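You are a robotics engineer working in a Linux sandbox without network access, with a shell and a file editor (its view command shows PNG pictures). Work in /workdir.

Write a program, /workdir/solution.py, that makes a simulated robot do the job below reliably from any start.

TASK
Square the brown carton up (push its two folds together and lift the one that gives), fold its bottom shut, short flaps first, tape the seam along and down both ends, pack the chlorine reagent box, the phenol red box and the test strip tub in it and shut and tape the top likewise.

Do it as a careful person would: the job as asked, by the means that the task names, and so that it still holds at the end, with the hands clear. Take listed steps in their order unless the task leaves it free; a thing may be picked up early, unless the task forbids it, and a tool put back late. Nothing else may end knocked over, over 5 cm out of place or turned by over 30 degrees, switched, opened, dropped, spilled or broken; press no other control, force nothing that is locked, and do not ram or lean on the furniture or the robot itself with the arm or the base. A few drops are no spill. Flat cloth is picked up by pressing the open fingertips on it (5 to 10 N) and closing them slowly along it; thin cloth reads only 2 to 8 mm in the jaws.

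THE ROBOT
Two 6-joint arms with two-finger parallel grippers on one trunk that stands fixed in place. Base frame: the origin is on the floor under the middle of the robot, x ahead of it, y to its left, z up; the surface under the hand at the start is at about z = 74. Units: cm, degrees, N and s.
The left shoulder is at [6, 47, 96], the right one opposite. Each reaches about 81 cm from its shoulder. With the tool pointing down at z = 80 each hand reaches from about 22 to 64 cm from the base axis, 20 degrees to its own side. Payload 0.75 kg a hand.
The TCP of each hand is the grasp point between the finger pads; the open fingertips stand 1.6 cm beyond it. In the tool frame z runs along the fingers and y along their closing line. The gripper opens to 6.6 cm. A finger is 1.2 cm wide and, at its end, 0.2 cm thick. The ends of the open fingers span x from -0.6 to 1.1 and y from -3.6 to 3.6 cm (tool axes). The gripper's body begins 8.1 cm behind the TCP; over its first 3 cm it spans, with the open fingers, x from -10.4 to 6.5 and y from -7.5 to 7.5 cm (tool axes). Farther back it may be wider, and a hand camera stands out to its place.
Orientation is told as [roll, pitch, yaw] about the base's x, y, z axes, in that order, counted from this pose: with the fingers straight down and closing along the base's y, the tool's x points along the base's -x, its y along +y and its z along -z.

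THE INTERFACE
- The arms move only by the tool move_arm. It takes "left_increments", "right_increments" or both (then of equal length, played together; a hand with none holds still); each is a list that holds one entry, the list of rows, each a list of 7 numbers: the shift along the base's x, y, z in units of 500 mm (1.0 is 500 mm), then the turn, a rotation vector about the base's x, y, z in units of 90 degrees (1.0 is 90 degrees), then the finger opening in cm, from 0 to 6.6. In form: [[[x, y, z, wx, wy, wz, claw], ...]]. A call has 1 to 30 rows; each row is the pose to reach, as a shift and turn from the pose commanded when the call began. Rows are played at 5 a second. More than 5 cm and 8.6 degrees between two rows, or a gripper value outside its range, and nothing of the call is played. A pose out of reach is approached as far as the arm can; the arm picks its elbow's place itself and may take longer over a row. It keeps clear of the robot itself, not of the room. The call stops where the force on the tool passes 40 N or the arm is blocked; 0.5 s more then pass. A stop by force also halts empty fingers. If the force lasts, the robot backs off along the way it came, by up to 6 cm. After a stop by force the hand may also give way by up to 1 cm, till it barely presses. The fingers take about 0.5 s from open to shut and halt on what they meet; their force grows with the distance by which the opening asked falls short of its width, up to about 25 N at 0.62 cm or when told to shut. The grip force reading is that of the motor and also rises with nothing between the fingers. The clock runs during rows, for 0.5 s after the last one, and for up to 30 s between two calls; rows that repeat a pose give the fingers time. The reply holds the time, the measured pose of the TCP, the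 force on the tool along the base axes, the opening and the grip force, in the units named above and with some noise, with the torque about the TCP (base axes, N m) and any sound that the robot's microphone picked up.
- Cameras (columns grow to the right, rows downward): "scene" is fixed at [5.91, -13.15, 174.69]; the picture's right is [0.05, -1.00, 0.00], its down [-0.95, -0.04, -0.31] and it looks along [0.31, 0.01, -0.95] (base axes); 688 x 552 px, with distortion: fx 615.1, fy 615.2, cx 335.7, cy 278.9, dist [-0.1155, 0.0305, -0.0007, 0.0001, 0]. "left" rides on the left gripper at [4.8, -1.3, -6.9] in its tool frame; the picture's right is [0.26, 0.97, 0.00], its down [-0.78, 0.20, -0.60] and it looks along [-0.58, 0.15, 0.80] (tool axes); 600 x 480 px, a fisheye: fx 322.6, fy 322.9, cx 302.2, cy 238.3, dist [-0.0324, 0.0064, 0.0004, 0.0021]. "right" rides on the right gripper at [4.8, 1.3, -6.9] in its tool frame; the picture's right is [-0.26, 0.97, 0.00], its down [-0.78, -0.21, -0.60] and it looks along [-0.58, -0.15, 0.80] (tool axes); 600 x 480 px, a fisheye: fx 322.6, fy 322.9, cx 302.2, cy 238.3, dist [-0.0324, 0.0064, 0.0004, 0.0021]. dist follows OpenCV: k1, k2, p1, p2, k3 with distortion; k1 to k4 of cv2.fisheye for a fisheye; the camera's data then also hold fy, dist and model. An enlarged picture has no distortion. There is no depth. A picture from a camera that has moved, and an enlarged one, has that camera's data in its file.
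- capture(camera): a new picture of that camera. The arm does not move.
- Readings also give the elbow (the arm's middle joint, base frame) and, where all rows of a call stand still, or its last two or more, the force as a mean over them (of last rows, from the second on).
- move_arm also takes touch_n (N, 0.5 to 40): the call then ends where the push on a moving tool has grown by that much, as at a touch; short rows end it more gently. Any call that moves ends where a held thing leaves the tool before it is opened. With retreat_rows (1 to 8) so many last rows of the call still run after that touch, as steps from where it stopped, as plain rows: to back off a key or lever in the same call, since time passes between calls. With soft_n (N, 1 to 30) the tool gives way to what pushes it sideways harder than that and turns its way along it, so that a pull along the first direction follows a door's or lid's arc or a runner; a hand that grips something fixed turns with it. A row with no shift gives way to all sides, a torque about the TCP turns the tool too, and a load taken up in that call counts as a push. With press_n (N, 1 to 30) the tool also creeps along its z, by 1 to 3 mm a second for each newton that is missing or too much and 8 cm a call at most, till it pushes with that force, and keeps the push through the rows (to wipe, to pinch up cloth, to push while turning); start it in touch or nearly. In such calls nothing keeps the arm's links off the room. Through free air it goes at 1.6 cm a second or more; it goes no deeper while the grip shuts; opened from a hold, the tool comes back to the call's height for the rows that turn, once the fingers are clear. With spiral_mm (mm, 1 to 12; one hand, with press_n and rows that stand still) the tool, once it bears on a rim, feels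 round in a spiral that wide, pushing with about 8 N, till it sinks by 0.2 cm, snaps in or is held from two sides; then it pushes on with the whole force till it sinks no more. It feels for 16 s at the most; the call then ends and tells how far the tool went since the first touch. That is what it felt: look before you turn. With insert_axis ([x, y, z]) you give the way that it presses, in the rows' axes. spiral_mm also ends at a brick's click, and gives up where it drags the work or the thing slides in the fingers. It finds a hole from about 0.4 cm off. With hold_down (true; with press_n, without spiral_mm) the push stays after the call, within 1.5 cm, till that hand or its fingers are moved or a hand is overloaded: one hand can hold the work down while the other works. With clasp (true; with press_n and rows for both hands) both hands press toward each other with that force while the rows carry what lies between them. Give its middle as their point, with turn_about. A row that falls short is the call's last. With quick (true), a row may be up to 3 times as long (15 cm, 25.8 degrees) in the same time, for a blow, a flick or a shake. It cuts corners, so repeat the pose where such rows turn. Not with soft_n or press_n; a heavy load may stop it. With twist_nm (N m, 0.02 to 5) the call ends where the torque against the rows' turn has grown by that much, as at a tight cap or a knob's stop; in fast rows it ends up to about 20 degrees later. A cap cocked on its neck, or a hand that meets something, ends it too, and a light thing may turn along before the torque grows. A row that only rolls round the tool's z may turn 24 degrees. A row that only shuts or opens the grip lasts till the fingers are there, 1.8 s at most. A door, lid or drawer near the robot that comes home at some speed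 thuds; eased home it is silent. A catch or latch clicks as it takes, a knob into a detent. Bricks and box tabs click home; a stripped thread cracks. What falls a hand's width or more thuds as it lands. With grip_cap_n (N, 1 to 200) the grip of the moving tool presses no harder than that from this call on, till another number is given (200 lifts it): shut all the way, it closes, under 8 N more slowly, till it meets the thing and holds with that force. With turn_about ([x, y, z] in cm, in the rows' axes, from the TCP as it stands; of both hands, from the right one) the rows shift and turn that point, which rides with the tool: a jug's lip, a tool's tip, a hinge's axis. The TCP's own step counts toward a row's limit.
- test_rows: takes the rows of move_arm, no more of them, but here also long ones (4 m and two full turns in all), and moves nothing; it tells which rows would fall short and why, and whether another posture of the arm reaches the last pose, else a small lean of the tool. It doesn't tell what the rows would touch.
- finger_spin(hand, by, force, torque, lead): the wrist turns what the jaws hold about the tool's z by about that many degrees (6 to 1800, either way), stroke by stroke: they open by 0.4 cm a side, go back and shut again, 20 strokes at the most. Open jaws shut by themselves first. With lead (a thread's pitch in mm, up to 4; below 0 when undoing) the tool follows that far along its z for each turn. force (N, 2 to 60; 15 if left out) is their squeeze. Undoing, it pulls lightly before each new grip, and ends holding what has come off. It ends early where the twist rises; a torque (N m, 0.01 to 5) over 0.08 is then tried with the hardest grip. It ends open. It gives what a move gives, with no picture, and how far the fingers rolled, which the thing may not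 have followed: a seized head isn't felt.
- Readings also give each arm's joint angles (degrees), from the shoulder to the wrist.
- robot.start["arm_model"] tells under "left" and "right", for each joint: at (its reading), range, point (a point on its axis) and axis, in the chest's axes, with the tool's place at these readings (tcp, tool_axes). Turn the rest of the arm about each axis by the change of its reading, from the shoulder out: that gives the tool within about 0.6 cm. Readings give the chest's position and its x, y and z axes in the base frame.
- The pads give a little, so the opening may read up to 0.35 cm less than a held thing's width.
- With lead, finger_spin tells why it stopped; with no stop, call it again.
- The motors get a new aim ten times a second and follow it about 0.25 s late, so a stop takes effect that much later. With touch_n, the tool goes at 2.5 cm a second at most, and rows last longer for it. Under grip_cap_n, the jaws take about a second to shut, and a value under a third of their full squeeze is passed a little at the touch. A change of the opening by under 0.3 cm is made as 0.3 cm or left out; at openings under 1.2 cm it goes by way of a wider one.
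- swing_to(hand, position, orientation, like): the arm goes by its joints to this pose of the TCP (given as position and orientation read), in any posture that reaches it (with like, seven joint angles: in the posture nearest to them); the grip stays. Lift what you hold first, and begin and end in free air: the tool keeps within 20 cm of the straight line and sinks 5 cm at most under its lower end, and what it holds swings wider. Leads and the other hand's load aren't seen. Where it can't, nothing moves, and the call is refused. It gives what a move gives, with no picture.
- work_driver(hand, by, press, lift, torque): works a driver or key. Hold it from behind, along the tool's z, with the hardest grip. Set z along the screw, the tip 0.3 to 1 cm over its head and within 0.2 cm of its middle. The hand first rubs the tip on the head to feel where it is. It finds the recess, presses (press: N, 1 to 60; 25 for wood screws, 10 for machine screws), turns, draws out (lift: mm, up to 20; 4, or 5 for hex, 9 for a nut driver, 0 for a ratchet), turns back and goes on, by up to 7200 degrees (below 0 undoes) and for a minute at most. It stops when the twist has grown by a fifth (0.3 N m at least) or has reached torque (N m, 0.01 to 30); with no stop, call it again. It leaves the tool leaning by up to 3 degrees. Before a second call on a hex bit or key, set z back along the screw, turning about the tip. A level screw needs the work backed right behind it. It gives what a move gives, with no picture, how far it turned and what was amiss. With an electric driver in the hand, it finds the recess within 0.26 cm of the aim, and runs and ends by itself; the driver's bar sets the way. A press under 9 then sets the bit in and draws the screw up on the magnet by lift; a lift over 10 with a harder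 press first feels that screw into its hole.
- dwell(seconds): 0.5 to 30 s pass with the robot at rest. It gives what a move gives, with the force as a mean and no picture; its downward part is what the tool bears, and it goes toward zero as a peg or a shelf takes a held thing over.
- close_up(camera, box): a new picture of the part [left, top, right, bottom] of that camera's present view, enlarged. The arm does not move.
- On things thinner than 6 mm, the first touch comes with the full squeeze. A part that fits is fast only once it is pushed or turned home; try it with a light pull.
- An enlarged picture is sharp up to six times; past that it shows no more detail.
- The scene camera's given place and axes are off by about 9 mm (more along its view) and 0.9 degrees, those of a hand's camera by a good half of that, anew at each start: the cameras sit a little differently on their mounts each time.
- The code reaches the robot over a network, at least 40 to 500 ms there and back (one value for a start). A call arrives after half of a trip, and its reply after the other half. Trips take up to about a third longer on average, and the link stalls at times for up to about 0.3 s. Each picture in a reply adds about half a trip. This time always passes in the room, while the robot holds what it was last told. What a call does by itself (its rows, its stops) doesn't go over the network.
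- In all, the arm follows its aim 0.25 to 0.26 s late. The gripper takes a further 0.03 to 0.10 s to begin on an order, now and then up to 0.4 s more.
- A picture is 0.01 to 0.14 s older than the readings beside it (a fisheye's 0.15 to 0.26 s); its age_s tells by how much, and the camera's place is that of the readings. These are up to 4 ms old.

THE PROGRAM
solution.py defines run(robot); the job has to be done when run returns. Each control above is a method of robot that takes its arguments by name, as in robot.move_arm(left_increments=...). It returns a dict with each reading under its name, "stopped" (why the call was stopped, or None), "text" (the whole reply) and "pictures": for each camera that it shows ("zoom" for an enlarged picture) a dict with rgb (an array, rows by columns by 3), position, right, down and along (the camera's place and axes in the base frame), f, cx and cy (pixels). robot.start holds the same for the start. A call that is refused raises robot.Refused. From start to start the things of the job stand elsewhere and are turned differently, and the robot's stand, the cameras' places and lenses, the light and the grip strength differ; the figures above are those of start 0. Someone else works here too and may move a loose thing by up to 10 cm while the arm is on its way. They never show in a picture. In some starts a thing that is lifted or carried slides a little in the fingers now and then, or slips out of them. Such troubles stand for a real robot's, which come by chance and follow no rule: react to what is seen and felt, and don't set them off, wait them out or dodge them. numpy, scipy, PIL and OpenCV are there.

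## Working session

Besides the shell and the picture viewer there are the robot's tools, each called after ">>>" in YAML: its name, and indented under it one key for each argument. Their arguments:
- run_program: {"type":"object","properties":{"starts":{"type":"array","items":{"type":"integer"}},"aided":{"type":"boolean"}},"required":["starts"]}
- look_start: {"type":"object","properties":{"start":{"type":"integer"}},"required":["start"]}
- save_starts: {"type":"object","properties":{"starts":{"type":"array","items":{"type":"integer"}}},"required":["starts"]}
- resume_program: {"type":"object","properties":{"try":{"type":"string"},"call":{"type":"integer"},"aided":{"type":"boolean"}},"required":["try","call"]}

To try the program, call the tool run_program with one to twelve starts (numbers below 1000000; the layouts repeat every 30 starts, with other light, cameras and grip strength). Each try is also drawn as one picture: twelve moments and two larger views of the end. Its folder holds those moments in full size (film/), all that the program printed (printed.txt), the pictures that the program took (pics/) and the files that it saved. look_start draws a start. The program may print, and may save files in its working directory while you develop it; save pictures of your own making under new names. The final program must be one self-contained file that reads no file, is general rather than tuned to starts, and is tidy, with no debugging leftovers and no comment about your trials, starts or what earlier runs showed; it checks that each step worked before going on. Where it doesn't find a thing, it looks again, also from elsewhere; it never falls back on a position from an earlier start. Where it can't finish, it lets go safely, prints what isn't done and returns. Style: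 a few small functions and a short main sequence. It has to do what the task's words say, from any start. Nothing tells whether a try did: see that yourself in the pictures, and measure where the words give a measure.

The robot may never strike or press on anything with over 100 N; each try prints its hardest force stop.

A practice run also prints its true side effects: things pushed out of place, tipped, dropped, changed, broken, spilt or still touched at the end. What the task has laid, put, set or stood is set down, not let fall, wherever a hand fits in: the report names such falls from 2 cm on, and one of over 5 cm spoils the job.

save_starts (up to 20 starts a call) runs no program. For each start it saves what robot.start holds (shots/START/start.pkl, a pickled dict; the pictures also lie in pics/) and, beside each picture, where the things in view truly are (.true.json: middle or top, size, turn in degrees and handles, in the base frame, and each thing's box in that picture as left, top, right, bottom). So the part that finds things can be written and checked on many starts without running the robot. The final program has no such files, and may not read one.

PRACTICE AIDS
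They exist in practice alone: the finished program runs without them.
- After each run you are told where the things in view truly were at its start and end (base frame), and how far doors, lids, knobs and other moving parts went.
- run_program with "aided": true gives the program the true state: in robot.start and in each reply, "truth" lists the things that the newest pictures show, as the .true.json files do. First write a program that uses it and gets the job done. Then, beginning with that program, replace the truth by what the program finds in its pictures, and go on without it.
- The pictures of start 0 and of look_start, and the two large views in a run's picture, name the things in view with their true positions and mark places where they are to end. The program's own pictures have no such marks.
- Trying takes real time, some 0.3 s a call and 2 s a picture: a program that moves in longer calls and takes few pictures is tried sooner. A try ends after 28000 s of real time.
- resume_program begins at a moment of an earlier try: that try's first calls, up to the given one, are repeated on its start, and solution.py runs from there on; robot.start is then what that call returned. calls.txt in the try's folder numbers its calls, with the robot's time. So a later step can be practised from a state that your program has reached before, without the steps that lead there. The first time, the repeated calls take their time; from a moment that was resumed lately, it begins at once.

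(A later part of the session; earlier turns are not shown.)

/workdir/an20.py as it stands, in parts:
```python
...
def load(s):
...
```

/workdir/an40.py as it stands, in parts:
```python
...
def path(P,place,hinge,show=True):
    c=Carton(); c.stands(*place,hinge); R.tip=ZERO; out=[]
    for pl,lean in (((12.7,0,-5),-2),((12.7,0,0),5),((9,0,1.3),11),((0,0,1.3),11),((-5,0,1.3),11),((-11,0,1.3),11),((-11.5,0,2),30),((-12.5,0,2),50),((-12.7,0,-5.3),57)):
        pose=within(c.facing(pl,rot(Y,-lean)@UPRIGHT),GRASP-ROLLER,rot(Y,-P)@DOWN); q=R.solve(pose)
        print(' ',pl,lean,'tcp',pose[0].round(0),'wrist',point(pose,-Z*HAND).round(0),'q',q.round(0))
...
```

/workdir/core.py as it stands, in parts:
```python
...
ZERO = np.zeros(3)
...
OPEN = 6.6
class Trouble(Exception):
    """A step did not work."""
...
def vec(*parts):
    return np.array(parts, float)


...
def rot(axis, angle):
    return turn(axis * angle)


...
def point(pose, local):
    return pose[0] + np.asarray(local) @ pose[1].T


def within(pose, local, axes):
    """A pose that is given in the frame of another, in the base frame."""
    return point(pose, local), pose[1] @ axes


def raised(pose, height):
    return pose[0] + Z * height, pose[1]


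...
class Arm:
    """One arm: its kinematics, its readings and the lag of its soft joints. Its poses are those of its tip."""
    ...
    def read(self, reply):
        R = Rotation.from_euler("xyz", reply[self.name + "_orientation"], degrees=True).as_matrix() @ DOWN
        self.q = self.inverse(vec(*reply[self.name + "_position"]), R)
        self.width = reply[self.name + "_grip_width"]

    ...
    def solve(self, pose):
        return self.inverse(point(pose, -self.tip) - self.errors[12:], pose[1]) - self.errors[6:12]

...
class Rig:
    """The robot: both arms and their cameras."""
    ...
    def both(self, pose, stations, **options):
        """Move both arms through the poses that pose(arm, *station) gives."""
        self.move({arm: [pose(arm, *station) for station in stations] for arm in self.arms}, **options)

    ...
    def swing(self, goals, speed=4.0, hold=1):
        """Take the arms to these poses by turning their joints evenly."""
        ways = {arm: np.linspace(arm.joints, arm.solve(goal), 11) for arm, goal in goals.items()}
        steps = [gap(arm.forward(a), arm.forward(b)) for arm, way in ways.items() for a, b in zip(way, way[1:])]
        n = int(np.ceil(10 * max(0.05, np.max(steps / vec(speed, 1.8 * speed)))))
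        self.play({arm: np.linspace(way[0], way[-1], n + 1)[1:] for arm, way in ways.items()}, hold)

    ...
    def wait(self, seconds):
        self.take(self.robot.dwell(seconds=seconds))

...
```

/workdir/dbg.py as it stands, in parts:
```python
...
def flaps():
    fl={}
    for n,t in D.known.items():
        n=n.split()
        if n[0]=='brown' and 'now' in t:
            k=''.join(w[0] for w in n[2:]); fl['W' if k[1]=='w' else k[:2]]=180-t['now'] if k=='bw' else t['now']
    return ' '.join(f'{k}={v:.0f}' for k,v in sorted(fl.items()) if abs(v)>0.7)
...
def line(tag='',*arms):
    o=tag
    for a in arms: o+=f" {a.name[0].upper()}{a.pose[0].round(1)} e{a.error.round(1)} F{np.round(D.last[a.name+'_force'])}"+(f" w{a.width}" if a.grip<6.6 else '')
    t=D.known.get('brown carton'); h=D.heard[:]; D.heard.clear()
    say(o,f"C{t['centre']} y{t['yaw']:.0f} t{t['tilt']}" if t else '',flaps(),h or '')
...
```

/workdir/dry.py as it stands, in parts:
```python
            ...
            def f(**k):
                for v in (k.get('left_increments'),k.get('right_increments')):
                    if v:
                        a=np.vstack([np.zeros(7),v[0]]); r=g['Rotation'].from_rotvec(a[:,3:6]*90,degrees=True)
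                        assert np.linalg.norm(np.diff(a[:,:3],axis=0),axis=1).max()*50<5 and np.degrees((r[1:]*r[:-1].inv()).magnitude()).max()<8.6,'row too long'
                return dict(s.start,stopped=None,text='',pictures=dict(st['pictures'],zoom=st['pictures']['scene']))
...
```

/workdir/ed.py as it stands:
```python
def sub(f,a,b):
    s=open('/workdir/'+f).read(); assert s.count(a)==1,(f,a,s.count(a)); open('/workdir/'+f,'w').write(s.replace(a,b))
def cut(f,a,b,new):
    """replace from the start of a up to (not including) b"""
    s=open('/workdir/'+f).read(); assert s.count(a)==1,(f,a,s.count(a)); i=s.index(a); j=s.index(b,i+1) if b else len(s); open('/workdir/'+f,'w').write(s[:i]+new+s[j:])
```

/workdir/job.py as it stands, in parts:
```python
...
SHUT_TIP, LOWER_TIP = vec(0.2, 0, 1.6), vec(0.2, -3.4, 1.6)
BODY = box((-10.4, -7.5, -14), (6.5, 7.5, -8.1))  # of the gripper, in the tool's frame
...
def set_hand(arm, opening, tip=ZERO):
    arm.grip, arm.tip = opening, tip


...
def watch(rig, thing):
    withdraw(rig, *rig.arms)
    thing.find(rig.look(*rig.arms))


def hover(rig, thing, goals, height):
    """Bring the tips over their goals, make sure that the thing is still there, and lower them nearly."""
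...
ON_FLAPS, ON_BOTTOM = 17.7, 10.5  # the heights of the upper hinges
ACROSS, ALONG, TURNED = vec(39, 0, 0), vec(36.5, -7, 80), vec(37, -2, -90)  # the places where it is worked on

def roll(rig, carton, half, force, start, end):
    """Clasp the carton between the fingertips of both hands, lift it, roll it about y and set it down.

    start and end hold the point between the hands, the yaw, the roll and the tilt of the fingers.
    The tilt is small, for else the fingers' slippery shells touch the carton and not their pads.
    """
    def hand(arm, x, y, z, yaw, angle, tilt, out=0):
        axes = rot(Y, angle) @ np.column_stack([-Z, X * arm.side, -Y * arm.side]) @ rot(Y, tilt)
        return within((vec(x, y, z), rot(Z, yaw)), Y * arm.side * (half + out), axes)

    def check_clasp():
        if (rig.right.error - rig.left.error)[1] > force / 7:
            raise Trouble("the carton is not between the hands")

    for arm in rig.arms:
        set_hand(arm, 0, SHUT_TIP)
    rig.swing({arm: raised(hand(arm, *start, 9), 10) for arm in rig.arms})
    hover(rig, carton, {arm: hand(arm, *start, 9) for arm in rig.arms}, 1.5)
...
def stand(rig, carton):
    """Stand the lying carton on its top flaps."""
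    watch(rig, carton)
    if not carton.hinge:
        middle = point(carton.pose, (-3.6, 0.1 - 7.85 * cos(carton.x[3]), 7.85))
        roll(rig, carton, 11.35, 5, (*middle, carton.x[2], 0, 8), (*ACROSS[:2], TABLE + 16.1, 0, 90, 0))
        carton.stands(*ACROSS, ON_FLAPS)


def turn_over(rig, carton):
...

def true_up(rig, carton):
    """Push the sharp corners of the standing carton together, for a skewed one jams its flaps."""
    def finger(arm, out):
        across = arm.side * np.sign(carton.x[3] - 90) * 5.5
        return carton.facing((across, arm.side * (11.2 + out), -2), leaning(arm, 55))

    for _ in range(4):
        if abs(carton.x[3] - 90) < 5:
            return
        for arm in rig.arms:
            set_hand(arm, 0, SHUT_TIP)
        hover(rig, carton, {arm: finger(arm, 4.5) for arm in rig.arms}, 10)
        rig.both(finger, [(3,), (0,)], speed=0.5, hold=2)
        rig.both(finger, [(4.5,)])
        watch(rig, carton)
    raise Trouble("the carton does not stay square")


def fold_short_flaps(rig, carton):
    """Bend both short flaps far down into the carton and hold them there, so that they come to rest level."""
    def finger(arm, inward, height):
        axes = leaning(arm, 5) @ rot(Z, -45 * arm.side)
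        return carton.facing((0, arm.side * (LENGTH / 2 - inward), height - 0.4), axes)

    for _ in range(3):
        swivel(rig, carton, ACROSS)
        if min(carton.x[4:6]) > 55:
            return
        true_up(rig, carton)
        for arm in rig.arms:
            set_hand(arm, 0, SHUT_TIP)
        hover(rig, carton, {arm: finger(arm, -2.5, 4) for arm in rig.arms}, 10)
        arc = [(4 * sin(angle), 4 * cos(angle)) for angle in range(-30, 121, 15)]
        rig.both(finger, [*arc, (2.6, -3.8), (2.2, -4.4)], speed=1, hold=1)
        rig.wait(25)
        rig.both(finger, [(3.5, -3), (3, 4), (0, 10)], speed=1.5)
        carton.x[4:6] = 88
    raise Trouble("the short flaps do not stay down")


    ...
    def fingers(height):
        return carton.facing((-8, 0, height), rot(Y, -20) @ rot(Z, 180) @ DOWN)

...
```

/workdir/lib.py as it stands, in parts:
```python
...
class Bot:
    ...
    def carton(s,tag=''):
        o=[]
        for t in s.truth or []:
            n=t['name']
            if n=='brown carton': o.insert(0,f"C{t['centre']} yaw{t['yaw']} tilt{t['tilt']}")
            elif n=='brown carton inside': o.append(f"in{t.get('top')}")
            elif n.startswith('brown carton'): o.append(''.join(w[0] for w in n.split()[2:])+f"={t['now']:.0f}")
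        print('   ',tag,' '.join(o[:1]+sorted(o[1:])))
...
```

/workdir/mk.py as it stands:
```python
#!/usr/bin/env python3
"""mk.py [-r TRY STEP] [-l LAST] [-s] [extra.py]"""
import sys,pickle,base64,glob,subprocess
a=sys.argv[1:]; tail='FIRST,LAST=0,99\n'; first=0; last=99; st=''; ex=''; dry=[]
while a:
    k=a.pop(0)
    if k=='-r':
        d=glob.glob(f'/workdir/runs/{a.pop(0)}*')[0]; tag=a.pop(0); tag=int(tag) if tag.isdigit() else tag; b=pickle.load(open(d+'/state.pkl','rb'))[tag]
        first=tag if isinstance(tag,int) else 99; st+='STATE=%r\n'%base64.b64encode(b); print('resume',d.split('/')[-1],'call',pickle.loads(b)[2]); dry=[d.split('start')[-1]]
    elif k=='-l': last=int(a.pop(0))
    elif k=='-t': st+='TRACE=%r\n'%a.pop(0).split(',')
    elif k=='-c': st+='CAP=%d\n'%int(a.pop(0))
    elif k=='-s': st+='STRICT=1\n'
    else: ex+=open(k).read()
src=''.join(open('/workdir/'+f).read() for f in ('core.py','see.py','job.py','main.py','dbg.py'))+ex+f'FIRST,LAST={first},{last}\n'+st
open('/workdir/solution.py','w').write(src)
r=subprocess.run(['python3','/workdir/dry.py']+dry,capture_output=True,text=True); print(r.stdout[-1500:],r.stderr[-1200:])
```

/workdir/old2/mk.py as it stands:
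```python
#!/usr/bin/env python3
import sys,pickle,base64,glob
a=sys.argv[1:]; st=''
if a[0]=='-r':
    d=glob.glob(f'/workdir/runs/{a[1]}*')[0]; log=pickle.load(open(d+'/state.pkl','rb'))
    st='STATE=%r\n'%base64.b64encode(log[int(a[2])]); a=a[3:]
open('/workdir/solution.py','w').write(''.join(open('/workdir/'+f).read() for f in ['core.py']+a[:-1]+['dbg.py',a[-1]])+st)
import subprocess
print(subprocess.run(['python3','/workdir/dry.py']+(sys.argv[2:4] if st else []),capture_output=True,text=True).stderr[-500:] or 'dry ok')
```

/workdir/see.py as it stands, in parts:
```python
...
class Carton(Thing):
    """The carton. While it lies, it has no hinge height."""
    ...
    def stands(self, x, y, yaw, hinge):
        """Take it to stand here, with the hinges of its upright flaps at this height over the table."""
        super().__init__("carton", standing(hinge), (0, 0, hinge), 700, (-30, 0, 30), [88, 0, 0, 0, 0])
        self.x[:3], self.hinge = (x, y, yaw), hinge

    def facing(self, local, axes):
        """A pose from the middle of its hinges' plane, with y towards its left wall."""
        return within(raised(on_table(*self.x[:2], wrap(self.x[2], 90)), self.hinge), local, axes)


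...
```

```bash
cd /workdir; ls runs | tail -20; ./lg 110_start20 3 40; ./lg 110_start0 3 22
```

```text
098_start1
098_start28
098_start5
099_start0
100_start1
101_start1
102_start1
103_start1
104_start1
105_start1
106_start1
107_start1
108_start1
109_start1
110_start0
110_start1
110_start17
110_start20
110_start28
110_start5
#### runs/110_start20
[139] == 3 square the carton up t=280
[143] find carton lr [44.6 -1.1 -0.6 1.6] err [0.2 -0.5 0.4] s0.98 moved 0.1 W=2
[147] find carton lr [44.6 -1 -0.6 1.7] err [0.2 -0.4 0.4] s0.98 moved 0.0 W=2
[180] find carton lr [45.4 -0.1 -1.3 5.9] err [0.2 -0.4 -0.3] s0.96 moved 1.3 W=6 lb=1 rb=1 loosl=-0.35 loosr=0.10 loosl=-0.03
[200] find carton lr [45.3 1.3 -0.5 30.4] err [0.3 -0.3 0.5] s0.90 moved 1.4 W=31 lb=1 rb=1 stopl=-0.17
[221] find carton lr [45.4 1.7 -0.5 87.7] err [0.5 -0.3 -0.5] s0.90 moved 0.4 W=88 lb=1 rb=1 stopl=-0.18
[221] == 4 stand the carton bottom up t=435
[225] find carton lr [45.4 1.7 -0.5 87.6] err [0.5 -0.3 -0.5] s0.90 moved 0.0 W=88 lb=1 rb=1
[238] == 5 fold the short bottom flaps t=468
[242] find carton lr [38.4 0.1 4.8 82.6 0.9 1.2 -2.2 3.5] err [0.1 -0.4 -0.3] s0.82 moved 0.6 W=83 bt=1 lb=1 rb=1
[257] find carton lr [38.6 -0.1 -0.2 81.5 1 1.1 -0.2 1.2] err [0.3 -0.4 -0.5] s0.92 moved 0.4 W=82 bt=1 lb=1 rb=1
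[269] find carton lr [38.3 -0.1 7.4 82 1.4 0.9 -1.4 0.2] err [0 -0.4 -0.3] s0.77 moved 0.3 W=83 bt=1 lb=1 rb=1
[282] find carton lr [38.2 -0.3 14.6 82.1 -0.2 1 -0.6 -0.2] err [0.1 -0.4 -0.5] s0.84 moved 0.2 W=83 bt=1 lb=1 rb=1
[295] find carton lr [38.1 -0.5 22 82.7 -0.2 1.4 -0 -0.6] err [0.2 -0.5 0.5] s0.93 moved 0.2 W=83 bt=1 lb=1 rb=1
[308] find carton lr [38 -0.6 30.3 82.5 0.2 1.6 0.3 -0.5] err [0.3 -0.4 0.6] s0.92 moved 0.2 W=83 bt=1 lb=1 rb=1
[308] TROUBLE the carton does not stay square ['fold_short_flaps', 'true_up']
[308] L[33.6 24.4 110.9] e[-0 -0 0] F[-6 1 -4] R[33.8 -28.4 110.8] e[0.2 0.1 -0] F[7 -0 2] C[30.7, -3.2, 86.6] y-60 t90 W=83 bt=1 lb=1 rb=1
[318] find carton lr [38 -0.6 30.4 82.4 0.1 1.5 0.3 -0.5] err [0.3 -0.4 0.7] s0.91 moved 0.0 W=83 bt=1 lb=1 rb=1
[333] find carton lr [38.3 0.1 0.9 81.8 1.1 1.2 -0.6 0.3] err [0.2 -0.3 -0.1] s0.86 moved 0.7 W=82 bt=1 fb=-1 lb=1 rb=1
[344] find carton lr [38 0 8.2 81.9 1.2 0.7 -1.1 -0.5] err [0.1 -0.4 -0.2] s0.78 moved 0.2 W=82 bt=1 fb=-1 lb=1 rb=1
[355] find carton lr [38 -0 16.3 82.6 0.3 1.2 0 -1.3] err [0.1 -0.4 0.2] s0.91 moved 0.1 W=82 bt=1 fb=-1 lb=1 rb=1
[368] find carton lr [38 -0.1 23.9 82.6 0.3 1.4 0.2 -1.3] err [0.2 -0.4 0.5] s0.91 moved 0.1 W=83 bt=1 fb=-1 lb=1 rb=1
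[381] find carton lr [37.9 -0.2 32.4 82.2 0.8 1.4 -0.4 -1.6] err [0.3 -0.3 0.3] s0.86 moved 0.1 W=83 bt=1 fb=-1 lb=1 rb=1
[381] TROUBLE the carton does not stay square ['fold_short_flaps', 'true_up']
[381] L[33.6 24.5 110.8] e[-0 0.1 -0.1] F[-7 0 -3] R[33.5 -28.5 110.8] e[-0.2 -0 -0] F[8 0 3] C[30.7, -3.2, 86.6] y-58 t90 W=83 bt=1 fb=-1 lb=1 rb=1
[391] find carton lr [37.9 -0.2 32.5 82.2 0.6 1.2 -0.9 -2] err [0.3 -0.3 0.4] s0.81 moved 0.0 W=83 bt=1 fb=-1 lb=1 rb=1
[406] find carton lr [38.7 -0 0.6 81.5 0.8 1.1 0.2 1.5] err [0.3 -0.4 -0.7] s0.93 moved 0.3 W=82 lb=1 rb=1
[419] find carton lr [38.5 -0.1 7.7 82.2 0.3 0.9 -1.3 -0.1] err [0.1 -0.4 -0.5] s0.76 moved 0.3 W=82 lb=1 rb=1
[432] find carton lr [38.4 -0.2 15.5 82.5 -0.6 1.1 -0.7 -0.2] err [0.2 -0.4 -0.4] s0.85 moved 0.1 W=83 lb=1 rb=1
[445] find carton lr [38.3 -0.4 23.9 82.8 -0.2 1.5 0.2 -0.6] err [0.2 -0.5 0.4] s0.91 moved 0.3 W=83 lb=1 rb=1
[457] find carton lr [38.2 -0.6 31.1 82.6 0.2 1.5 0.2 -0.3] err [0.3 -0.4 0.4] s0.90 moved 0.2 W=83 lb=1 rb=1
[457] TROUBLE the carton does not stay square ['fold_short_flaps', 'true_up']
[457] L[33.6 24.4 110.8] e[-0.1 -0 -0] F[-6 1 -3] R[33.8 -28.5 110.9] e[0.1 -0.1 0.1] F[7 -0 2] C[30.9, -3.3, 86.6] y-59 t90 W=83 lb=1 rb=1
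[467] find carton lr [38.2 -0.6 31.1 82.4 0.9 1.4 0.4 -0.4] err [0.3 -0.4 0.4] s0.92 moved 0.0 W=83 lb=1 rb=1
[480] find carton lr [38.7 0 0.2 81.3 1 1.5 -0.6 0.3] err [0.3 -0.5 -0.8] s0.91 moved 0.3 W=82 lb=1 rb=1
[492] find carton lr [38.3 -0 7.7 82.1 0.7 -1 -1.5 -0.3] err [0.1 -0.4 -0.3] s0.83 moved 0.4 W=83 lb=1 rb=1
[504] find carton lr [38.2 -0.1 14.7 82.2 -0.4 0.9 -0.9 -0.6] err [0.1 -0.4 -0.4] s0.85 moved 0.1 W=83 lb=1 rb=1
[516] find carton lr [38.1 -0.3 22.6 82.7 0.2 1.5 -0.2 -0.8] err [0.2 -0.4 0.5] s0.93 moved 0.2 W=83 lb=1 rb=1
[529] find carton lr [38 -0.4 31.6 82.5 0.4 1.2 0.4 -1.1] err [0.3 -0.4 0.7] s0.88 moved 0.1 W=83 lb=1 rb=1
[529] TROUBLE the carton does not stay square ['fold_short_flaps', 'true_up']
#### runs/110_start0
[102] TROUBLE the test strip tub is not in the hand ['clear_table', '__enter__', 'holding']
[108] NOT FOUND chlorine reagent box 0.0 [26.1 16.5 0]
[187] == 3 square the carton up t=331
[191] find carton lr [44.1 -1 -1 1.2] err [0.7 -0.7 -1] s0.98 moved 0.0 W=2
[195] find carton lr [44.2 -1 -1 1.2] err [0.8 -0.7 -1] s0.98 moved 0.0 W=2
[228] find carton lr [45.4 1 -5.9 1.7] err [0.7 -0.7 -0.9] s0.98 moved 2.3 W=2 loosl=-0.08 loosr=0.11 loosl=0.26
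[232] find carton lr [45.5 1 -5.8 1.3] err [0.8 -0.7 -0.8] s0.98 moved 0.1 W=2
[252] find carton lr [44.7 -1.7 -3.6 1.3] err [0.8 -0.7 -0.6] s0.98 moved 2.8 W=2
[288] find carton lr [45.5 -1.4 -4.2 6.3] err [0.8 -0.7 -0.2] s0.98 moved 0.8 W=7 bb=-1 lb=1 rb=1 loosl=-0.11 loosr=0.10 loosl=0.19
[308] find carton lr [45.6 -0.6 -3.3 31.8] err [0.8 -0.6 -0.3] s0.88 moved 0.8 W=33 bb=-1 lb=1 rb=1 stopl=-0.05
[323] STOP stopped in row 7 (right hand): the held thing left the tool; the commanded pose is now the measured one
[331] find carton lr [45.7 1 -3.6 80.8] err [0.9 -0.7 -0.6] s0.91 moved 1.6 W=81 bb=-1 lb=1 rb=1 stopl=-0.04
[346] STOP stopped in row 8 (right hand): the held thing left the tool; the commanded pose is now the measured one
[354] find carton lr [46 2.6 -4.5 91.3] err [1 -0.6 -0.5] s0.94 moved 1.6 W=92 bb=-1 lb=1 rb=1 stopl=-0.03
[354] == 4 stand the carton bottom up t=587
[358] find carton lr [45.9 2.6 -4.5 91.4] err [0.9 -0.6 -0.5] s0.96 moved 0.0 W=92 bb=-1 lb=1 rb=1
[372] == 5 fold the short bottom flaps t=617
[376] find carton lr [38.5 -0.2 3.1 86 2.7 -1.2 -0.7 2.1] err [0.7 -0.6 -0.8] s0.89 moved 0.5 W=87 bb=-1 bt=1 lb=1 rb=1
[390] find carton lr [39.4 0.2 2.4 87 88 88 -1.1 -1.2] err [0.9 -0.3 -0.9] s0.78 moved 1.0 W=87 bb=-1 bt=1 fb=-1 ft=2 lb=96 rb=97
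[390] == 6 fold the long bottom flaps t=669
[394] find carton lr [39.4 -0 2.4 87.8 88 88 -0.6 -2] err [0.8 -0.6 -1] s0.78 moved 0.2 W=87 bb=-1 bt=1 fb=-1 ft=2 lb=96 rb=97
[407] find carton lr [36.5 -7.3 79.1 88.3 88 88 0.8 -2.2] err [0.5 -0.5 -1.1] s0.80 moved 0.3 W=87 bb=-1 fb=-1 ft=2 lb=88 rb=88
```

```bash
cd /workdir; ./lg 110_start5 2 70; cat dry.py
```

```text
#### runs/110_start5
[121] == 2 slide the carton into place t=246
[125] find carton lr [36 -23.7 11.6 0.4] err [-0.6 -0.6 -0.4] s0.96 moved 0.1 W=2
[140] find carton lr [36.6 -7.1 15.6 -0] err [-0.4 -0.7 -0.4] s0.97 moved 16.6 W=2
[160] find carton lr [44.2 -0.8 -2.5 0.3] err [-0.6 -0.7 -0.5] s0.85 moved 9.9 W=2
[160] == 3 square the carton up t=305
[164] find carton lr [44.5 -0.8 -2.8 0.2] err [-0.3 -0.7 -0.8] s0.90 moved 0.4 W=2
[168] find carton lr [44.6 -0.8 -2.9 0.2] err [-0.2 -0.7 -0.9] s0.93 moved 0.0 W=2
[194] STOP stopped in row 7 (right hand): the force on the tool passed its limit at 46 N (the readings are from after the stop); the commande
[194] TROUBLE stopped in row 7 (right hand): the force on the tool passed its limit at 46 N (the readings are from after the stop); the commanded pose
[194] L[33 3.8 74.1] e[0 0 0] F[-0 3 0] R[35 -27.3 74.4] e[0 0 0] F[1 -0 2] C[45.6, -0.3, 74.2] y-95 t0 W=2 ['loosl=-0.25', 'loosr=0.32', 'loosl=0.05'
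[204] find carton lr [45.4 -1.1 -5.5 0.2] err [-0.2 -0.8 -0.5] s0.87 moved 0.8 W=2
[208] find carton lr [44.9 -1 -5.1 0.4] err [-0.7 -0.7 -0.1] s0.83 moved 0.4 W=2
[241] find carton lr [45.9 -0.3 -6.8 5.6] err [-0.3 -0.7 -0.8] s0.83 moved 1.2 W=7 bb=-1 lb=1 rb=1 loosl=-0.28 loosr=0.33 loosl=0.04
[261] find carton lr [46.2 1.6 -7.2 5.9] err [-0.2 -0.6 -0.2] s0.85 moved 1.9 W=7 bb=-1 lb=1 rb=1 stopl=0.53
[281] find carton lr [46.6 3.5 -7.6 5.2] err [-0.2 -0.6 -0.6] s0.78 moved 1.9 W=7 bb=-1 lb=1 rb=1 stopl=0.73
[285] find carton lr [46.6 3.5 -7.7 5.2] err [-0.2 -0.6 -0.7] s0.79 moved 0.0 W=7 bb=-1 lb=1 rb=1
[304] find carton lr [44.5 -1.6 -2.6 0.7] err [-0.2 -0.8 -0.6] s0.95 moved 5.5 W=7 bb=-1 rb=1
[337] find carton lr [45.3 -1.7 -4.8 6.4] err [-0.3 -0.6 -0.8] s0.91 moved 0.9 W=8 bb=-1 lb=1 rb=1 loosl=-0.27 loosr=0.33 loosl=0.03
[357] find carton lr [44.9 -0.3 -4.4 31.8] err [-0.6 -0.3 -0.4] s0.81 moved 1.4 W=33 bb=-1 lb=1 rb=1 stopl=-0.32
[360] stayed True 0.65 [0.3 -0.1 -0.1 1.3]
[370] STOP stopped in row 9 (right hand): the held thing left the tool; the commanded pose is now the measured one
[378] find carton lr [45.5 1.2 -5.6 82.7] err [-0.2 -0.6 -0.6] s0.89 moved 1.7 W=82 bb=-1 lb=1 rb=1 stopl=-0.31
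[393] STOP stopped in row 8 (right hand): the held thing left the tool; the commanded pose is now the measured one
[401] find carton lr [45.9 2.5 -6.5 92.5] err [-0 -0.6 -0.5] s0.75 moved 1.4 W=92 bb=-1 lb=1 rb=1 stopl=-0.32
[401] == 4 stand the carton bottom up t=709
[405] find carton lr [45.8 2.6 -6.5 92.5] err [-0.1 -0.5 -0.5] s0.81 moved 0.1 W=92 bb=-1 lb=1 rb=1
[409] stayed True 0.55 [-0.2 -0.2 2.3 -0.7]
[419] == 5 fold the short bottom flaps t=740
[423] find carton lr [38.1 0.2 6.4 73.2 -0.2 -2.7 -2.8 5.9] err [-0.5 -0.3 0.3] s0.74 moved 1.0 W=75 bb=-1 bt=1 lb=1 rb=1
[438] find carton lr [38.1 -0.3 -1.1 74.2 -1.8 3.4 -3.8 7.6] err [-0.5 -0.6 -1.1] s0.87 moved 0.9 W=76 bb=-1 bt=1 lb=1 rb=1
[450] find carton lr [38.1 -0.3 7.7 76.4 -2.6 4.7 -1.5 0.8] err [-0.6 -0.6 -2.1] s0.73 moved 0.0 W=78 bb=-1 bt=1 lb=1 rb=1
[460] find carton lr [38.2 -0.1 19.7 76.8 -0.3 1.4 0.1 -0.2] err [-0.5 -0.4 -0.4] s0.85 moved 0.1 W=79 bb=-1 bt=1 lb=1 rb=1
[463] stayed True 0.64 [-0 -0.3 -0.3 0.1 -0 0.1 -0.1 0.3]
[473] find carton lr [38.2 0.1 30.4 77.6 0.5 1 -0.7 -0.6] err [-0.4 -0.3 -0.4] s0.82 moved 0.3 W=79 bb=-1 bt=1 lb=1 rb=1
[473] RANGE left [64 -18 135 -26 6 118] ['true_up', 'hover', 'swing', 'pl']
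[473] RANGE right [18 58 18 64 105 6] ['true_up', 'hover', 'swing', 'pl']
[476] RANGE left [64 -15 139 -77 1 168] ['true_up', 'hover', 'move', 'pl']
[477] TEXT ['left hand out of reach, approached as far as the arm can: row 2 (row 2: joint 6 at its end (1 is at the shoulder); short by 2.5 cm and 2.
[477] TROUBLE a pose is out of reach ['fold_short_flaps', 'true_up', 'hover']
[477] L[25 11 95.5] e[0 0 0] F[-2 -2 3] w0.0 R[50.7 -10.8 94.6] e[0 0 0] F[17 5 -1] w0.0 C[31.4, -2.2, 86.6] y-59 t90 W=79 bb=-1 bt=1 lb=1 rb=1
[477] RANGE left [64 -14 138 -40 1 131] ['clench', 'go', 'move', 'pl']
[478] RANGE left [64 -20 140 -21 5 112] ['recover', 'go', 'move', 'pl']
[487] find carton lr [38.3 -0 31.2 77.8 0.6 1.3 0 -0.1] err [-0.4 -0.5 0.5] s0.83 moved 0.1 W=79 bb=-1 bt=1 lb=1 rb=1
[502] find carton lr [38.6 -0.1 -1.1 77.5 -2.1 3.1 -5.3 1.1] err [-0.5 -0.6 -1.3] s0.83 moved 0.5 W=79 bb=-1 bt=1 lb=1 rb=1
[514] find carton lr [38.2 -0.1 7.2 77.8 -3.1 4 -1.5 0.6] err [-0.6 -0.6 -2.1] s0.73 moved 0.3 W=80 bb=-1 bt=1 lb=1 rb=1
[527] find carton lr [38.2 0 17.4 77.8 -1.1 1.3 -0.5 -0.2] err [-0.5 -0.5 -0.4] s0.83 moved 0.1 W=80 bb=-1 bt=1 lb=1 rb=1
[530] stayed True 0.67 [0 -0.2 -0.4 -0.4 -0.1 0.1 -0.1 0.2]
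[540] find carton lr [38.1 -0 28.8 79.6 -0.9 6.3 -6.2 1.5] err [-0.6 -0.7 -0.9] s0.74 moved 0.1 W=80 bb=-1 bt=1 lb=1 rb=1
[540] RANGE left [62 -18 136 -8 5 98] ['true_up', 'hover', 'swing', 'pl']
[543] RANGE left [62 -15 139 -46 -1 135] ['true_up', 'hover', 'move', 'pl']
[546] RANGE left [62 -6 144 -178 11 -92] ['hover', 'settle', 'move', 'pl']
[547] RANGE left [62 -5 144 -178 12 -92] ['true_up', 'both', 'move', 'pl']
[548] RANGE left [62 1 140 -179 14 -91] ['true_up', 'both', 'move', 'pl']
[549] RANGE left [62 -8 143 -177 8 -93] ['withdraw', 'rise', 'move', 'pl']
[553] find carton lr [38.3 0.6 33.5 79.4 -0.6 5.9 -5.8 1.8] err [-0.6 -0.6 -0.9] s0.78 moved 0.7 W=80 bb=-1 bt=1 lb=1 rb=1
[553] TROUBLE the carton does not stay square ['fold_short_flaps', 'true_up']
[553] L[33.6 24.4 110.9] e[-0.1 -0 0] F[-6 1 -4] R[33.8 -28.5 110.5] e[0.1 -0.1 -0.3] F[7 0 3] C[31.8, -2.0, 86.6] y-55 t90 W=80 bb=-1 bt=1 lb=1 rb=1
[563] find carton lr [38.3 0.8 33.3 78.9 -1.8 5.5 -4.8 0.5] err [-0.5 -0.4 -1.2] s0.79 moved 0.2 W=80 bb=-1 bt=1 lb=1 rb=1
[566] stayed True 0.62 [0.1 0.3 1.7 0.5 0 -0.4 -0 -0.6]
[577] find carton lr [38.2 -0.1 -0.5 76.7 -1.2 1.1 -4.3 8.2] err [-0.4 -0.3 -1] s0.87 moved 0.8 W=81 bb=-1 bt=1 lb=1 rb=1
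[590] find carton lr [38.3 0.1 9.6 78.5 0.2 -1.3 -2.1 -1.1] err [-0.6 -0.5 -0.4] s0.78 moved 0.3 W=81 bb=-1 bt=1 lb=1 rb=1
[603] find carton lr [38.4 0.2 19.1 79.3 -0.8 0.7 -0.3 -0.4] err [-0.5 -0.5 -0.5] s0.84 moved 0.1 W=81 bb=-1 bt=1 lb=1 rb=1
[615] find carton lr [38.5 0.3 28.5 79.7 -0.3 6 -0.6 0] err [-0.5 -0.6 -0.1] s0.79 moved 0.1 W=81 bb=-1 bt=1 lb=1 rb=1
[615] RANGE left [61 -19 136 4 5 85] ['true_up', 'hover', 'swing', 'pl']
[618] RANGE left [61 -15 139 38 -1 50] ['true_up', 'hover', 'move', 'pl']
[619] RANGE left [61 -6 144 175 11 -87] ['hover', 'settle', 'move', 'pl']
[621] RANGE left [61 -6 144 175 11 -87] ['hover', 'settle', 'move', 'pl']
[622] RANGE left [61 -5 144 175 12 -87] ['true_up', 'both', 'move', 'pl']
[623] RANGE left [61 1 141 176 14 -88] ['true_up', 'both', 'move', 'pl']
[624] RANGE left [61 -8 143 174 8 -86] ['withdraw', 'rise', 'move', 'pl']
"""Runs solution.py against a mock that only follows the commands."""
import sys,pickle,glob,os,io,json,contextlib,numpy as np,runpy
os.makedirs('/tmp/dry',exist_ok=True); os.chdir('/tmp/dry')
for s in (sys.argv[1:] or ['12']):
    g=runpy.run_path('/workdir/solution.py'); g=g['run'].__globals__; vec=g['vec']
    st=pickle.load(open(f'/workdir/shots/{int(s)%30}/start.pkl','rb')); known=json.load(open('/workdir/v/layouts.json'))[str(int(s)%30)]
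    class Mock:
        Refused=ZeroDivisionError
        def __init__(s): s.start=dict(st,truth=[])
        def __getattr__(s,n):
            def f(**k):
                for v in (k.get('left_increments'),k.get('right_increments')):
                    if v:
                        a=np.vstack([np.zeros(7),v[0]]); r=g['Rotation'].from_rotvec(a[:,3:6]*90,degrees=True)
                        assert np.linalg.norm(np.diff(a[:,:3],axis=0),axis=1).max()*50<5 and np.degrees((r[1:]*r[:-1].inv()).magnitude()).max()<8.6,'row too long'
                return dict(s.start,stopped=None,text='',pictures=dict(st['pictures'],zoom=st['pictures']['scene']))
            return f
    rd=g['Arm'].read
    def read(s,r):
        if not hasattr(s,'joints'): return rd(s,r)
        s.q=s.joints; s.width=s.grip or getattr(g['D'],'width',0)
    g['Arm'].read=read
    def find(th,views,*a,**k):
        if not th.x[:2].any(): th.x[:3]=known[th.name]
        if hasattr(th,'width'): g['D'].width=th.width
        if th.name=='carton' and len(th.x)==4 and g['D'].calls>getattr(g['D'],'bore',1e9): th.x[:3]=44.2,-1,-2
        import traceback
        if th.name=='carton' and len(th.x)==4 and th.x[3]<6 and 'square' in [f.name for f in traceback.extract_stack()]:
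            g['D'].sq=getattr(g['D'],'sq',0)+1
            if g['D'].sq>3: th.x[3]=10
        return 0
    g['Thing'].find=find
    g['Thing'].stayed=lambda *a:True
    def guesses(th,views,*a): find(th,views); return [th.x]
    g['Thing'].guesses=guesses
    def bear(rig,arm,force,most,**k): rig.go(arm,push=force); g['D'].bore=g['D'].calls
    g['Rig'].bear=bear
    g['Rig'].look=lambda s,*c:[]
    g['fit']=lambda v,m,x,*a,**k:(np.array(x,float),1)
    g['keep']=lambda *a,**k:0; g['snap']=g['scene']=g['gtrue']=lambda *a,**k:0; g['STRICT']=1
    if os.path.exists('/workdir/dry_extra.py'): exec(open('/workdir/dry_extra.py').read())
    o=io.StringIO()
    g['LOG']=o
    try:
        with contextlib.redirect_stdout(o): g['run'](Mock())
    finally:
        L=o.getvalue().split('\n'); bad=[l for l in L if any(w in l for w in ('CRASH','RANGE','TROUBLE','GAVE','CLEAR'))]
        if os.environ.get('VERBOSE'): print(o.getvalue())
        print(s,'dry',[l for l in L if '==' in l][-1:],*bad[:5],sep='\n ' if bad else ' ')
```

```bash
cd /workdir; cat > x11.py <<'EOF'
_send=Rig.send
def send(rig,arms,commands,**k):
    st=[f.name for f in traceback.extract_stack()]
    if 'roll' in st and 'hover' not in st and 'swing' not in st and st.count('send')==1:
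        n=len(commands)
        for i in range(0,n-1,6):
            _send(rig,arms,commands[i:i+7],**k); line(f'r{i}/{n}',*rig.arms)
    else: _send(rig,arms,commands,**k)
Rig.send=send
EOF
python3 mk.py -r 110_start20 4 -l 4 -s -c 100 x11.py
```

```text
resume 110_start20 call 221
20
 dry
 ['[240] == 5 fold the short bottom flaps t=0']
 [224] CLEAR left ['hover', 'swing', 'play'] [42 23.4 83.8] 78.5 34.5 49.6
 [224] CLEAR right ['hover', 'swing', 'play'] [41.6 -20.4 83.8] 78.5 33.9 49.0
 
```

>>> resume_program:
  try: "110_start20"
  call: 221
  aided: true

```text
start 20: the program ran to its end; ended at 477 s after 26 calls; force stops 0; side effects: none; picture: runs/111_start20/film.png
truly, at the start (base frame, cm): brown carton middle [36.7, -9.3, 74.2], turned -111.0 degrees; chlorine reagent box middle [47.0, 18.1, 75.7], turned -117.0 degrees; brown carton inside top [32.5, -7.6, 81.8], turned -111.0 degrees; phenol red box middle [37.8, 24.9, 75.5], turned 51.0 degrees; test strip tub middle [34.9, 36.5, 76.2], turned -43.0 degrees; brown carton left wall middle [37.9, -6.0, 74.8], turned to 2.0 degrees (shut 90.0, open 0.0); brown carton left bottom flap middle [30.0, -2.9, 74.8], turned to 0.0 degrees (shut 90.0, open 0.0); brown carton front bottom flap middle [28.4, -6.1, 74.2], turned to 0.0 degrees (shut 90.0, open 0.0); brown carton left top flap middle [45.9, -9.0, 74.8], turned to 0.0 degrees (shut 90.0, open 0.0); brown carton front top flap middle [45.0, -12.5, 74.2], turned to 0.0 degrees (shut 90.0, open 0.0); brown carton back wall middle [31.3, -23.2, 75.1], turned to 178.0 degrees (shut 90.0, open 0.0); brown carton back bottom flap middle [23.0, -20.0, 75.1], turned to 0.0 degrees (shut 90.0, open 0.0); brown carton back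 top flap middle [39.6, -26.4, 75.1], turned to 0.0 degrees (shut 90.0, open 0.0); leaflet middle [71.9, -12.5, 87.3], turned -90.0 degrees; blue tape gun middle [49.8, -45.3, 76.9], turned -8.0 degrees
truly, at the end (base frame, cm): brown carton middle [30.6, 0.8, 86.6], turned -84.0 degrees; chlorine reagent box middle [26.8, 16.3, 75.7], turned 0.0 degrees; brown carton inside top [38.3, 1.6, 91.1], turned -84.0 degrees; phenol red box middle [53.8, 18.0, 75.5], turned -1.0 degrees; test strip tub middle [27.1, 26.1, 76.2], turned -52.0 degrees; brown carton right wall middle [39.4, -10.9, 86.6], turned to 79.4 degrees (shut 90.0, open 0.0); brown carton left wall middle [37.2, 11.4, 86.6], turned to 79.4 degrees (shut 90.0, open 0.0); brown carton left bottom flap middle [37.2, 11.3, 95.1], turned to 0.9 degrees (shut 90.0, open 0.0); brown carton right bottom flap middle [39.4, -10.8, 95.1], turned to 1.2 degrees (shut 90.0, open 0.0); brown carton right top flap middle [39.4, -10.9, 78.2], turned to -0.0 degrees (shut 90.0, open 0.0); brown carton left top flap middle [37.2, 11.4, 78.2], turned to 0.5 degrees (shut 90.0, open 0.0); brown carton back wall middle [46.0, -0.3, 86.6], turned to 100.6 degrees (shut 90.0, open 0.0); brown carton back bottom flap middle [46.0, -0.3, 95.5], turned to -0.7 degrees (shut 90.0, open 0.0); brown carton front bottom flap middle [30.6, 0.8, 95.5], turned to 0.0 degrees (shut 90.0, open 0.0); brown carton back top flap middle [45.9, -0.3, 77.8], turned to 0.8 degrees (shut 90.0, open 0.0); brown carton front top flap middle [30.6, 0.8, 77.8], turned to 0.1 degrees (shut 90.0, open 0.0)
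truly, parts that move: brown carton left wall turns from 90 (shut) to 0 (open) degrees: 2 at the start, 2 to 133.6 on the way, 79.4 at the end; brown carton left bottom flap turns from 90 (shut) to 0 (open) degrees: 0 at the start, 0 to 2.1 on the way, 0.9 at the end; brown carton front bottom flap turns from 90 (shut) to 0 (open) degrees: 0 at the start, -0.9 to 0.1 on the way, 0 at the end; brown carton left top flap turns from 90 (shut) to 0 (open) degrees: 0 at the start, 0 to 0.5 on the way, 0.5 at the end; brown carton front top flap turns from 90 (shut) to 0 (open) degrees: 0 at the start, 0 to 0.2 on the way, 0.1 at the end; brown carton back wall turns from 90 (shut) to 0 (open) degrees: 178 at the start, 46.4 to 178 on the way, 100.6 at the end; brown carton back bottom flap turns from 90 (shut) to 0 (open) degrees: 0 at the start, -0.7 to 0 on the way, -0.7 at the end; brown carton back top flap turns from 90 (shut) to 0 (open) degrees: 0 at the start, 0 to 0.9 on the way, 0.8 at the end
```

```bash
cd /workdir; cat runs/111_start20/log.txt | cut -c1-200
```

```text
[221] == 4 stand the carton bottom up t=436
[225] find carton lr [45.4 1.7 -0.6 87.6] err [0.5 -0.3 -0.6] s0.89 moved 0.0 W=88 lb=1 rb=1
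[234] r0/8 L[41.8 14.8 81.9] e[-0.1 1.2 0] F[-4 3 5] w0.0 R[41.5 -11.7 81.7] e[-0.1 -1.1 -0.2] F[-5 -2 5] w0.0 C[44.9, 2.0, 74.2] y-90 t0 W=88 lb=1 rb=1
[235] r6/8 L[41.8 13.7 81.8] e[-0.1 0.1 -0.1] F[-5 3 5] w0.0 R[41.5 -10.6 81.7] e[-0.1 0.1 -0.2] F[-6 -3 4] w0.0 C[44.9, 2.0, 74.2] y-90 t0 W=88 lb=1 rb=1
[236] r0/5 L[41.9 12.9 81.8] e[-0 0 -0.1] F[-6 8 4] w0.0 R[41.7 -9.8 81.7] e[0 0 -0.2] F[-5 -7 6] w0.0 C[45.3, 2.4, 74.2] y-90 t0 W=85 lb=1 rb=1
[237] r0/16 L[42 12.8 86.5] e[0.1 -0 -7] F[7 1 -8] w0.0 R[41.8 -9.9 86.2] e[0.2 -0 -7.3] F[7 -1 -9] w0.0 C[42.7, 2.9, 78.1] y-90 t18 W=82 lb=1 rb=1
[238] r6/16 L[42 12.9 91.3] e[0.1 0 -2.2] F[8 1 -6] w0.0 R[41.8 -9.9 90.8] e[0.1 0 -2.7] F[8 -1 -8] w0.0 C[38.4, 3.0, 83.2] y-90 t46 W=81 lb=1 rb=1
[239] r12/16 L[41.9 12.9 93.5] e[0 0 -0] F[6 2 -6] w0.0 R[41.8 -9.8 93.2] e[0.1 0 -0.3] F[8 -1 -6] w0.0 C[34.6, 3.0, 88.1] y-88 t75 W=80 lb=1 rb=1
[240] r0/25 L[41.3 12.6 93.6] e[2.3 1.2 0.1] F[-6 6 3] w0.0 R[40.9 -10 93.2] e[1.9 1.3 -0.3] F[-3 -3 3] w0.0 C[32.4, 2.8, 91.3] y-88 t98 W=80 lb=1 rb=1
[241] r6/25 L[40.7 12.2 93.6] e[1.7 0.9 0.1] F[3 4 2] w0.0 R[40.4 -10.4 93.3] e[1.4 0.9 -0.2] F[1 -4 3] w0.0 C[31.6, 2.3, 93.3] y-88 t112 W=80 lb=1 rb=1
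[242] r12/25 L[39.8 11.7 93.6] e[0.8 0.3 0.1] F[2 3 3] w0.0 R[39.9 -10.9 93.2] e[0.9 0.4 -0.3] F[2 -4 2] w0.0 C[31.4, 1.6, 90.3] y-86 t91 W=80 lb=1 rb=1
[243] r18/25 L[39.1 11.4 93.5] e[0.1 0 0] F[7 1 -8] w0.0 R[39.2 -11.3 93.3] e[0.2 0.1 -0.2] F[7 -1 -7] w0.0 C[30.1, 1.1, 92.8] y-86 t108 W=80 lb=1 rb=1
[244] r0/8 L[38.9 11.3 90.2] e[-0.1 -0 0.1] F[-6 7 5] w0.0 R[39.1 -11.2 90.2] e[0.1 0.2 0.1] F[-4 -6 6] w0.0 C[30.7, 1.2, 87.1] y-85 t90 W=80 bt=1 lb=1 rb=1
[245] r6/8 L[39 11.3 90.2] e[-0 -0 0.1] F[-5 7 5] w0.0 R[39.1 -11.2 90.2] e[0.1 0.2 0.1] F[-5 -5 5] w0.0 C[30.7, 1.2, 87.1] y-85 t90 W=80 bt=1 lb=1 rb=1
[246] r0/3 L[39.2 12.3 90.2] e[0.2 -0 0.1] F[6 -4 -7] w0.0 R[39.3 -12.3 89.9] e[0.3 0.1 -0.2] F[7 2 -8] w0.0 C[30.6, 0.8, 86.6] y-84 t90 W=79 bt=1 lb=1 rb=1
[247] r0/4 L[39.2 16.4 90.2] e[0.2 0 0.1] F[6 -3 -7] w0.0 R[39.1 -16.2 90] e[0.1 0.2 -0.1] F[6 3 -8] w0.0 C[30.6, 0.8, 86.6] y-84 t90 W=79 bt=1 lb=1 rb=1
[247] == 5 fold the short bottom flaps t=477
```

```bash
cd /workdir; cat > /tmp/e.py <<'EOF'
import sys; sys.path.insert(0,'/workdir')
from ed import *
sub('job.py','''def roll(rig, carton, half, force, start, end):
    """Clasp the carton between the fingertips of both hands, lift it, roll it about y and set it down.

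    start and end hold the point between the hands, the yaw, the roll and the tilt of the fingers.
    The tilt is small, for else the fingers' slippery shells touch the carton and not their pads.
    """
    def hand(arm, x, y, z, yaw, angle, tilt, out=0):
        axes = rot(Y, angle) @ np.column_stack([-Z, X * arm.side, -Y * arm.side]) @ rot(Y, tilt)
        return within((vec(x, y, z), rot(Z, yaw)), Y * arm.side * (half + out), axes)
''','''def clasping(arm, angle, tilt):
    """The fingers towards the other hand, rolled about y. At a great tilt their slippery shells would touch first."""
    return rot(Y, angle) @ np.column_stack([-Z, X * arm.side, -Y * arm.side]) @ rot(Y, tilt)


def roll(rig, carton, half, force, start, end):
    """Clasp the carton between the fingertips of both hands, lift it, roll it about y and set it down.

    start and end hold the point between the hands, the yaw, the roll and the tilt of the fingers.
    """
    def hand(arm, x, y, z, yaw, angle, tilt, out=0):
        return within((vec(x, y, z), rot(Z, yaw)), Y * arm.side * (half + out), clasping(arm, angle, tilt))
''')
cut('job.py','def true_up(','def fold_short_flaps','''def true_up(rig, carton):
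    """Clasp the end walls between the open fingertips and twist them square, for a skewed carton jams its flaps."""
    def hand(arm, angle, out=0):
        return carton.facing((0, arm.side * (11.35 + out), -4.5), rot(Z, angle - 90) @ clasping(arm, 0, 5))

    aim = 90
    for _ in range(4):
        watch(rig, carton)
        angle = carton.x[3]
        if abs(angle - 90) < 3:
            return
        aim += np.clip(90 - angle, -6, 6)
        for arm in rig.arms:
            set_hand(arm, OPEN, SHUT_TIP)
        rig.swing({arm: raised(hand(arm, angle, 9), 10) for arm in rig.arms})
        hover(rig, carton, {arm: hand(arm, angle, 9) for arm in rig.arms}, 1.5)
        rig.both(hand, [(angle, 3), (angle, 0.8)], speed=1.5)
        rig.both(hand, [(angle,)], push={arm: -Y * arm.side * 5 for arm in rig.arms}, hold=2)
        rig.both(hand, [(aim,)], speed=0.4, hold=1)
        rig.wait(15)
        rig.both(hand, [(90,)], speed=0.4, hold=1)
        rig.both(hand, [(90, 1)], push=dict.fromkeys(rig.arms, ZERO))
        rig.both(hand, [(90, 5)], speed=1.5)
        carton.x[3] = 90
    raise Trouble("the carton does not stay square")


''')
sub('job.py','''        true_up(rig, carton)
        for arm''','''        for arm''')
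sub('job.py','''        carton.stands(*ACROSS, ON_FLAPS)
''','''        carton.stands(*ACROSS, ON_FLAPS)
    true_up(rig, carton)
''')
EOF
python3 /tmp/e.py; cat > /tmp/q.py <<'EOF'
import runpy,pickle,numpy as np
np.set_printoptions(precision=0,suppress=True)
src=''.join(open('/workdir/'+f).read() for f in ('core.py','see.py','job.py')); exec(src)
st=pickle.load(open('/workdir/shots/0/start.pkl','rb'))
L,R=Arm('left',st),Arm('right',st)
EOF
cat > /tmp/t.py <<'EOF'
exec(open('/tmp/q.py').read())
c=Carton()
for arm in (L,R):
  arm.tip=SHUT_TIP
  for ang,t in ((0,5),(180,-5)):
    for yaw,W,out in ((6,75,9),(6,75,0),(0,100,0),(-5,105,9),(6,105,0)):
        c.stands(38.5,0,yaw,17.7)
        p=c.facing((0,arm.side*(11.35+out),-4.5),rot(Z,W-90)@clasping(arm,ang,t))
        print(arm.name,ang,yaw,W,out,arm.solve(p),arm.solve(raised(p,10)),point((point(p,-SHUT_TIP),p[1]),BODY)[:,2].min().round(1))
EOF
python3 /tmp/t.py
```

```text
left 0 6 75 9 [   9.   36.  121.   88.   85. -157.] [   9.   19.  122.   87.   86. -141.] 81.8
left 0 6 75 0 [  23.   39.  113.  100.   79. -152.] [  23.   23.  114.   97.   77. -137.] 81.8
left 0 0 100 0 [  27.   34.  125.  124.   73. -163.] [  27.   16.  127.  118.   65. -147.] 81.8
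left 0 -5 105 9 [  10.   33.  128.  108.   79. -162.] [  10.   15.  129.  104.   74. -145.] 81.8
left 0 6 105 0 [  34.   32.  134.  143.   73. -171.] [  34.   11.  135.  137.   59. -158.] 81.8
left 180 6 75 9 [  9.  36. 121.  88.  85.  23.] [  9.  19. 122.  87.  86.  39.] 77.5
left 180 6 75 0 [ 23.  39. 113. 100.  79.  27.] [ 23.  24. 114.  97.  77.  42.] 77.5
left 180 0 100 0 [ 27.  35. 125. 124.  74.  16.] [ 27.  17. 127. 118.  65.  32.] 77.5
left 180 -5 105 9 [ 10.  34. 128. 108.  79.  17.] [ 10.  15. 129. 104.  74.  34.] 77.5
left 180 6 105 0 [ 34.  33. 134. 143.  74.   8.] [ 34.  12. 135. 138.  59.  21.] 77.5
right 0 6 75 9 [  10.   34.  126.  106.   79. -161.] [  10.   16.  128.  102.   75. -144.] 81.8
right 0 6 75 0 [  26.   35.  122.  121.   73. -161.] [  26.   18.  123.  115.   65. -145.] 81.8
right 0 0 100 0 [  22.   40.  110.   98.   80. -150.] [  22.   25.  111.   95.   78. -136.] 81.8
right 0 -5 105 9 [   9.   36.  119.   87.   86. -156.] [   9.   20.  121.   86.   87. -140.] 81.8
right 0 6 105 0 [  21.   46.   96.   87.   86. -141.] [  21.   32.   97.   86.   87. -129.] 81.8
right 180 6 75 9 [ 10.  35. 126. 106.  79.  18.] [ 10.  16. 128. 103.  75.  35.] 77.5
right 180 6 75 0 [ 26.  36. 122. 121.  73.  19.] [ 26.  18. 124. 116.  65.  34.] 77.5
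right 180 0 100 0 [ 22.  41. 109.  98.  80.  30.] [ 22.  25. 111.  95.  78.  44.] 77.5
right 180 -5 105 9 [  9.  37. 119.  87.  86.  24.] [  9.  20. 121.  86.  87.  39.] 77.5
right 180 6 105 0 [21. 46. 96. 87. 86. 38.] [21. 33. 97. 86. 87. 50.] 77.5
```

```bash
cd /workdir; python3 - <<'EOF'
from ed import *
sub('job.py','@ clasping(arm, 0, 5))','@ clasping(arm, 180, -5))')
EOF
python3 mk.py -r 110_start20 4 -l 6 -s -c 200 -t true_up,fold_short_flaps
```

```text
resume 110_start20 call 221
20
 dry
 ['[262] == 7 tape the bottom t=0']
 [224] CLEAR left ['hover', 'swing', 'play'] [42 23.4 83.8] 78.5 34.5 49.6
 [224] CLEAR right ['hover', 'swing', 'play'] [41.6 -20.4 83.8] 78.5 33.9 49.0
 
```

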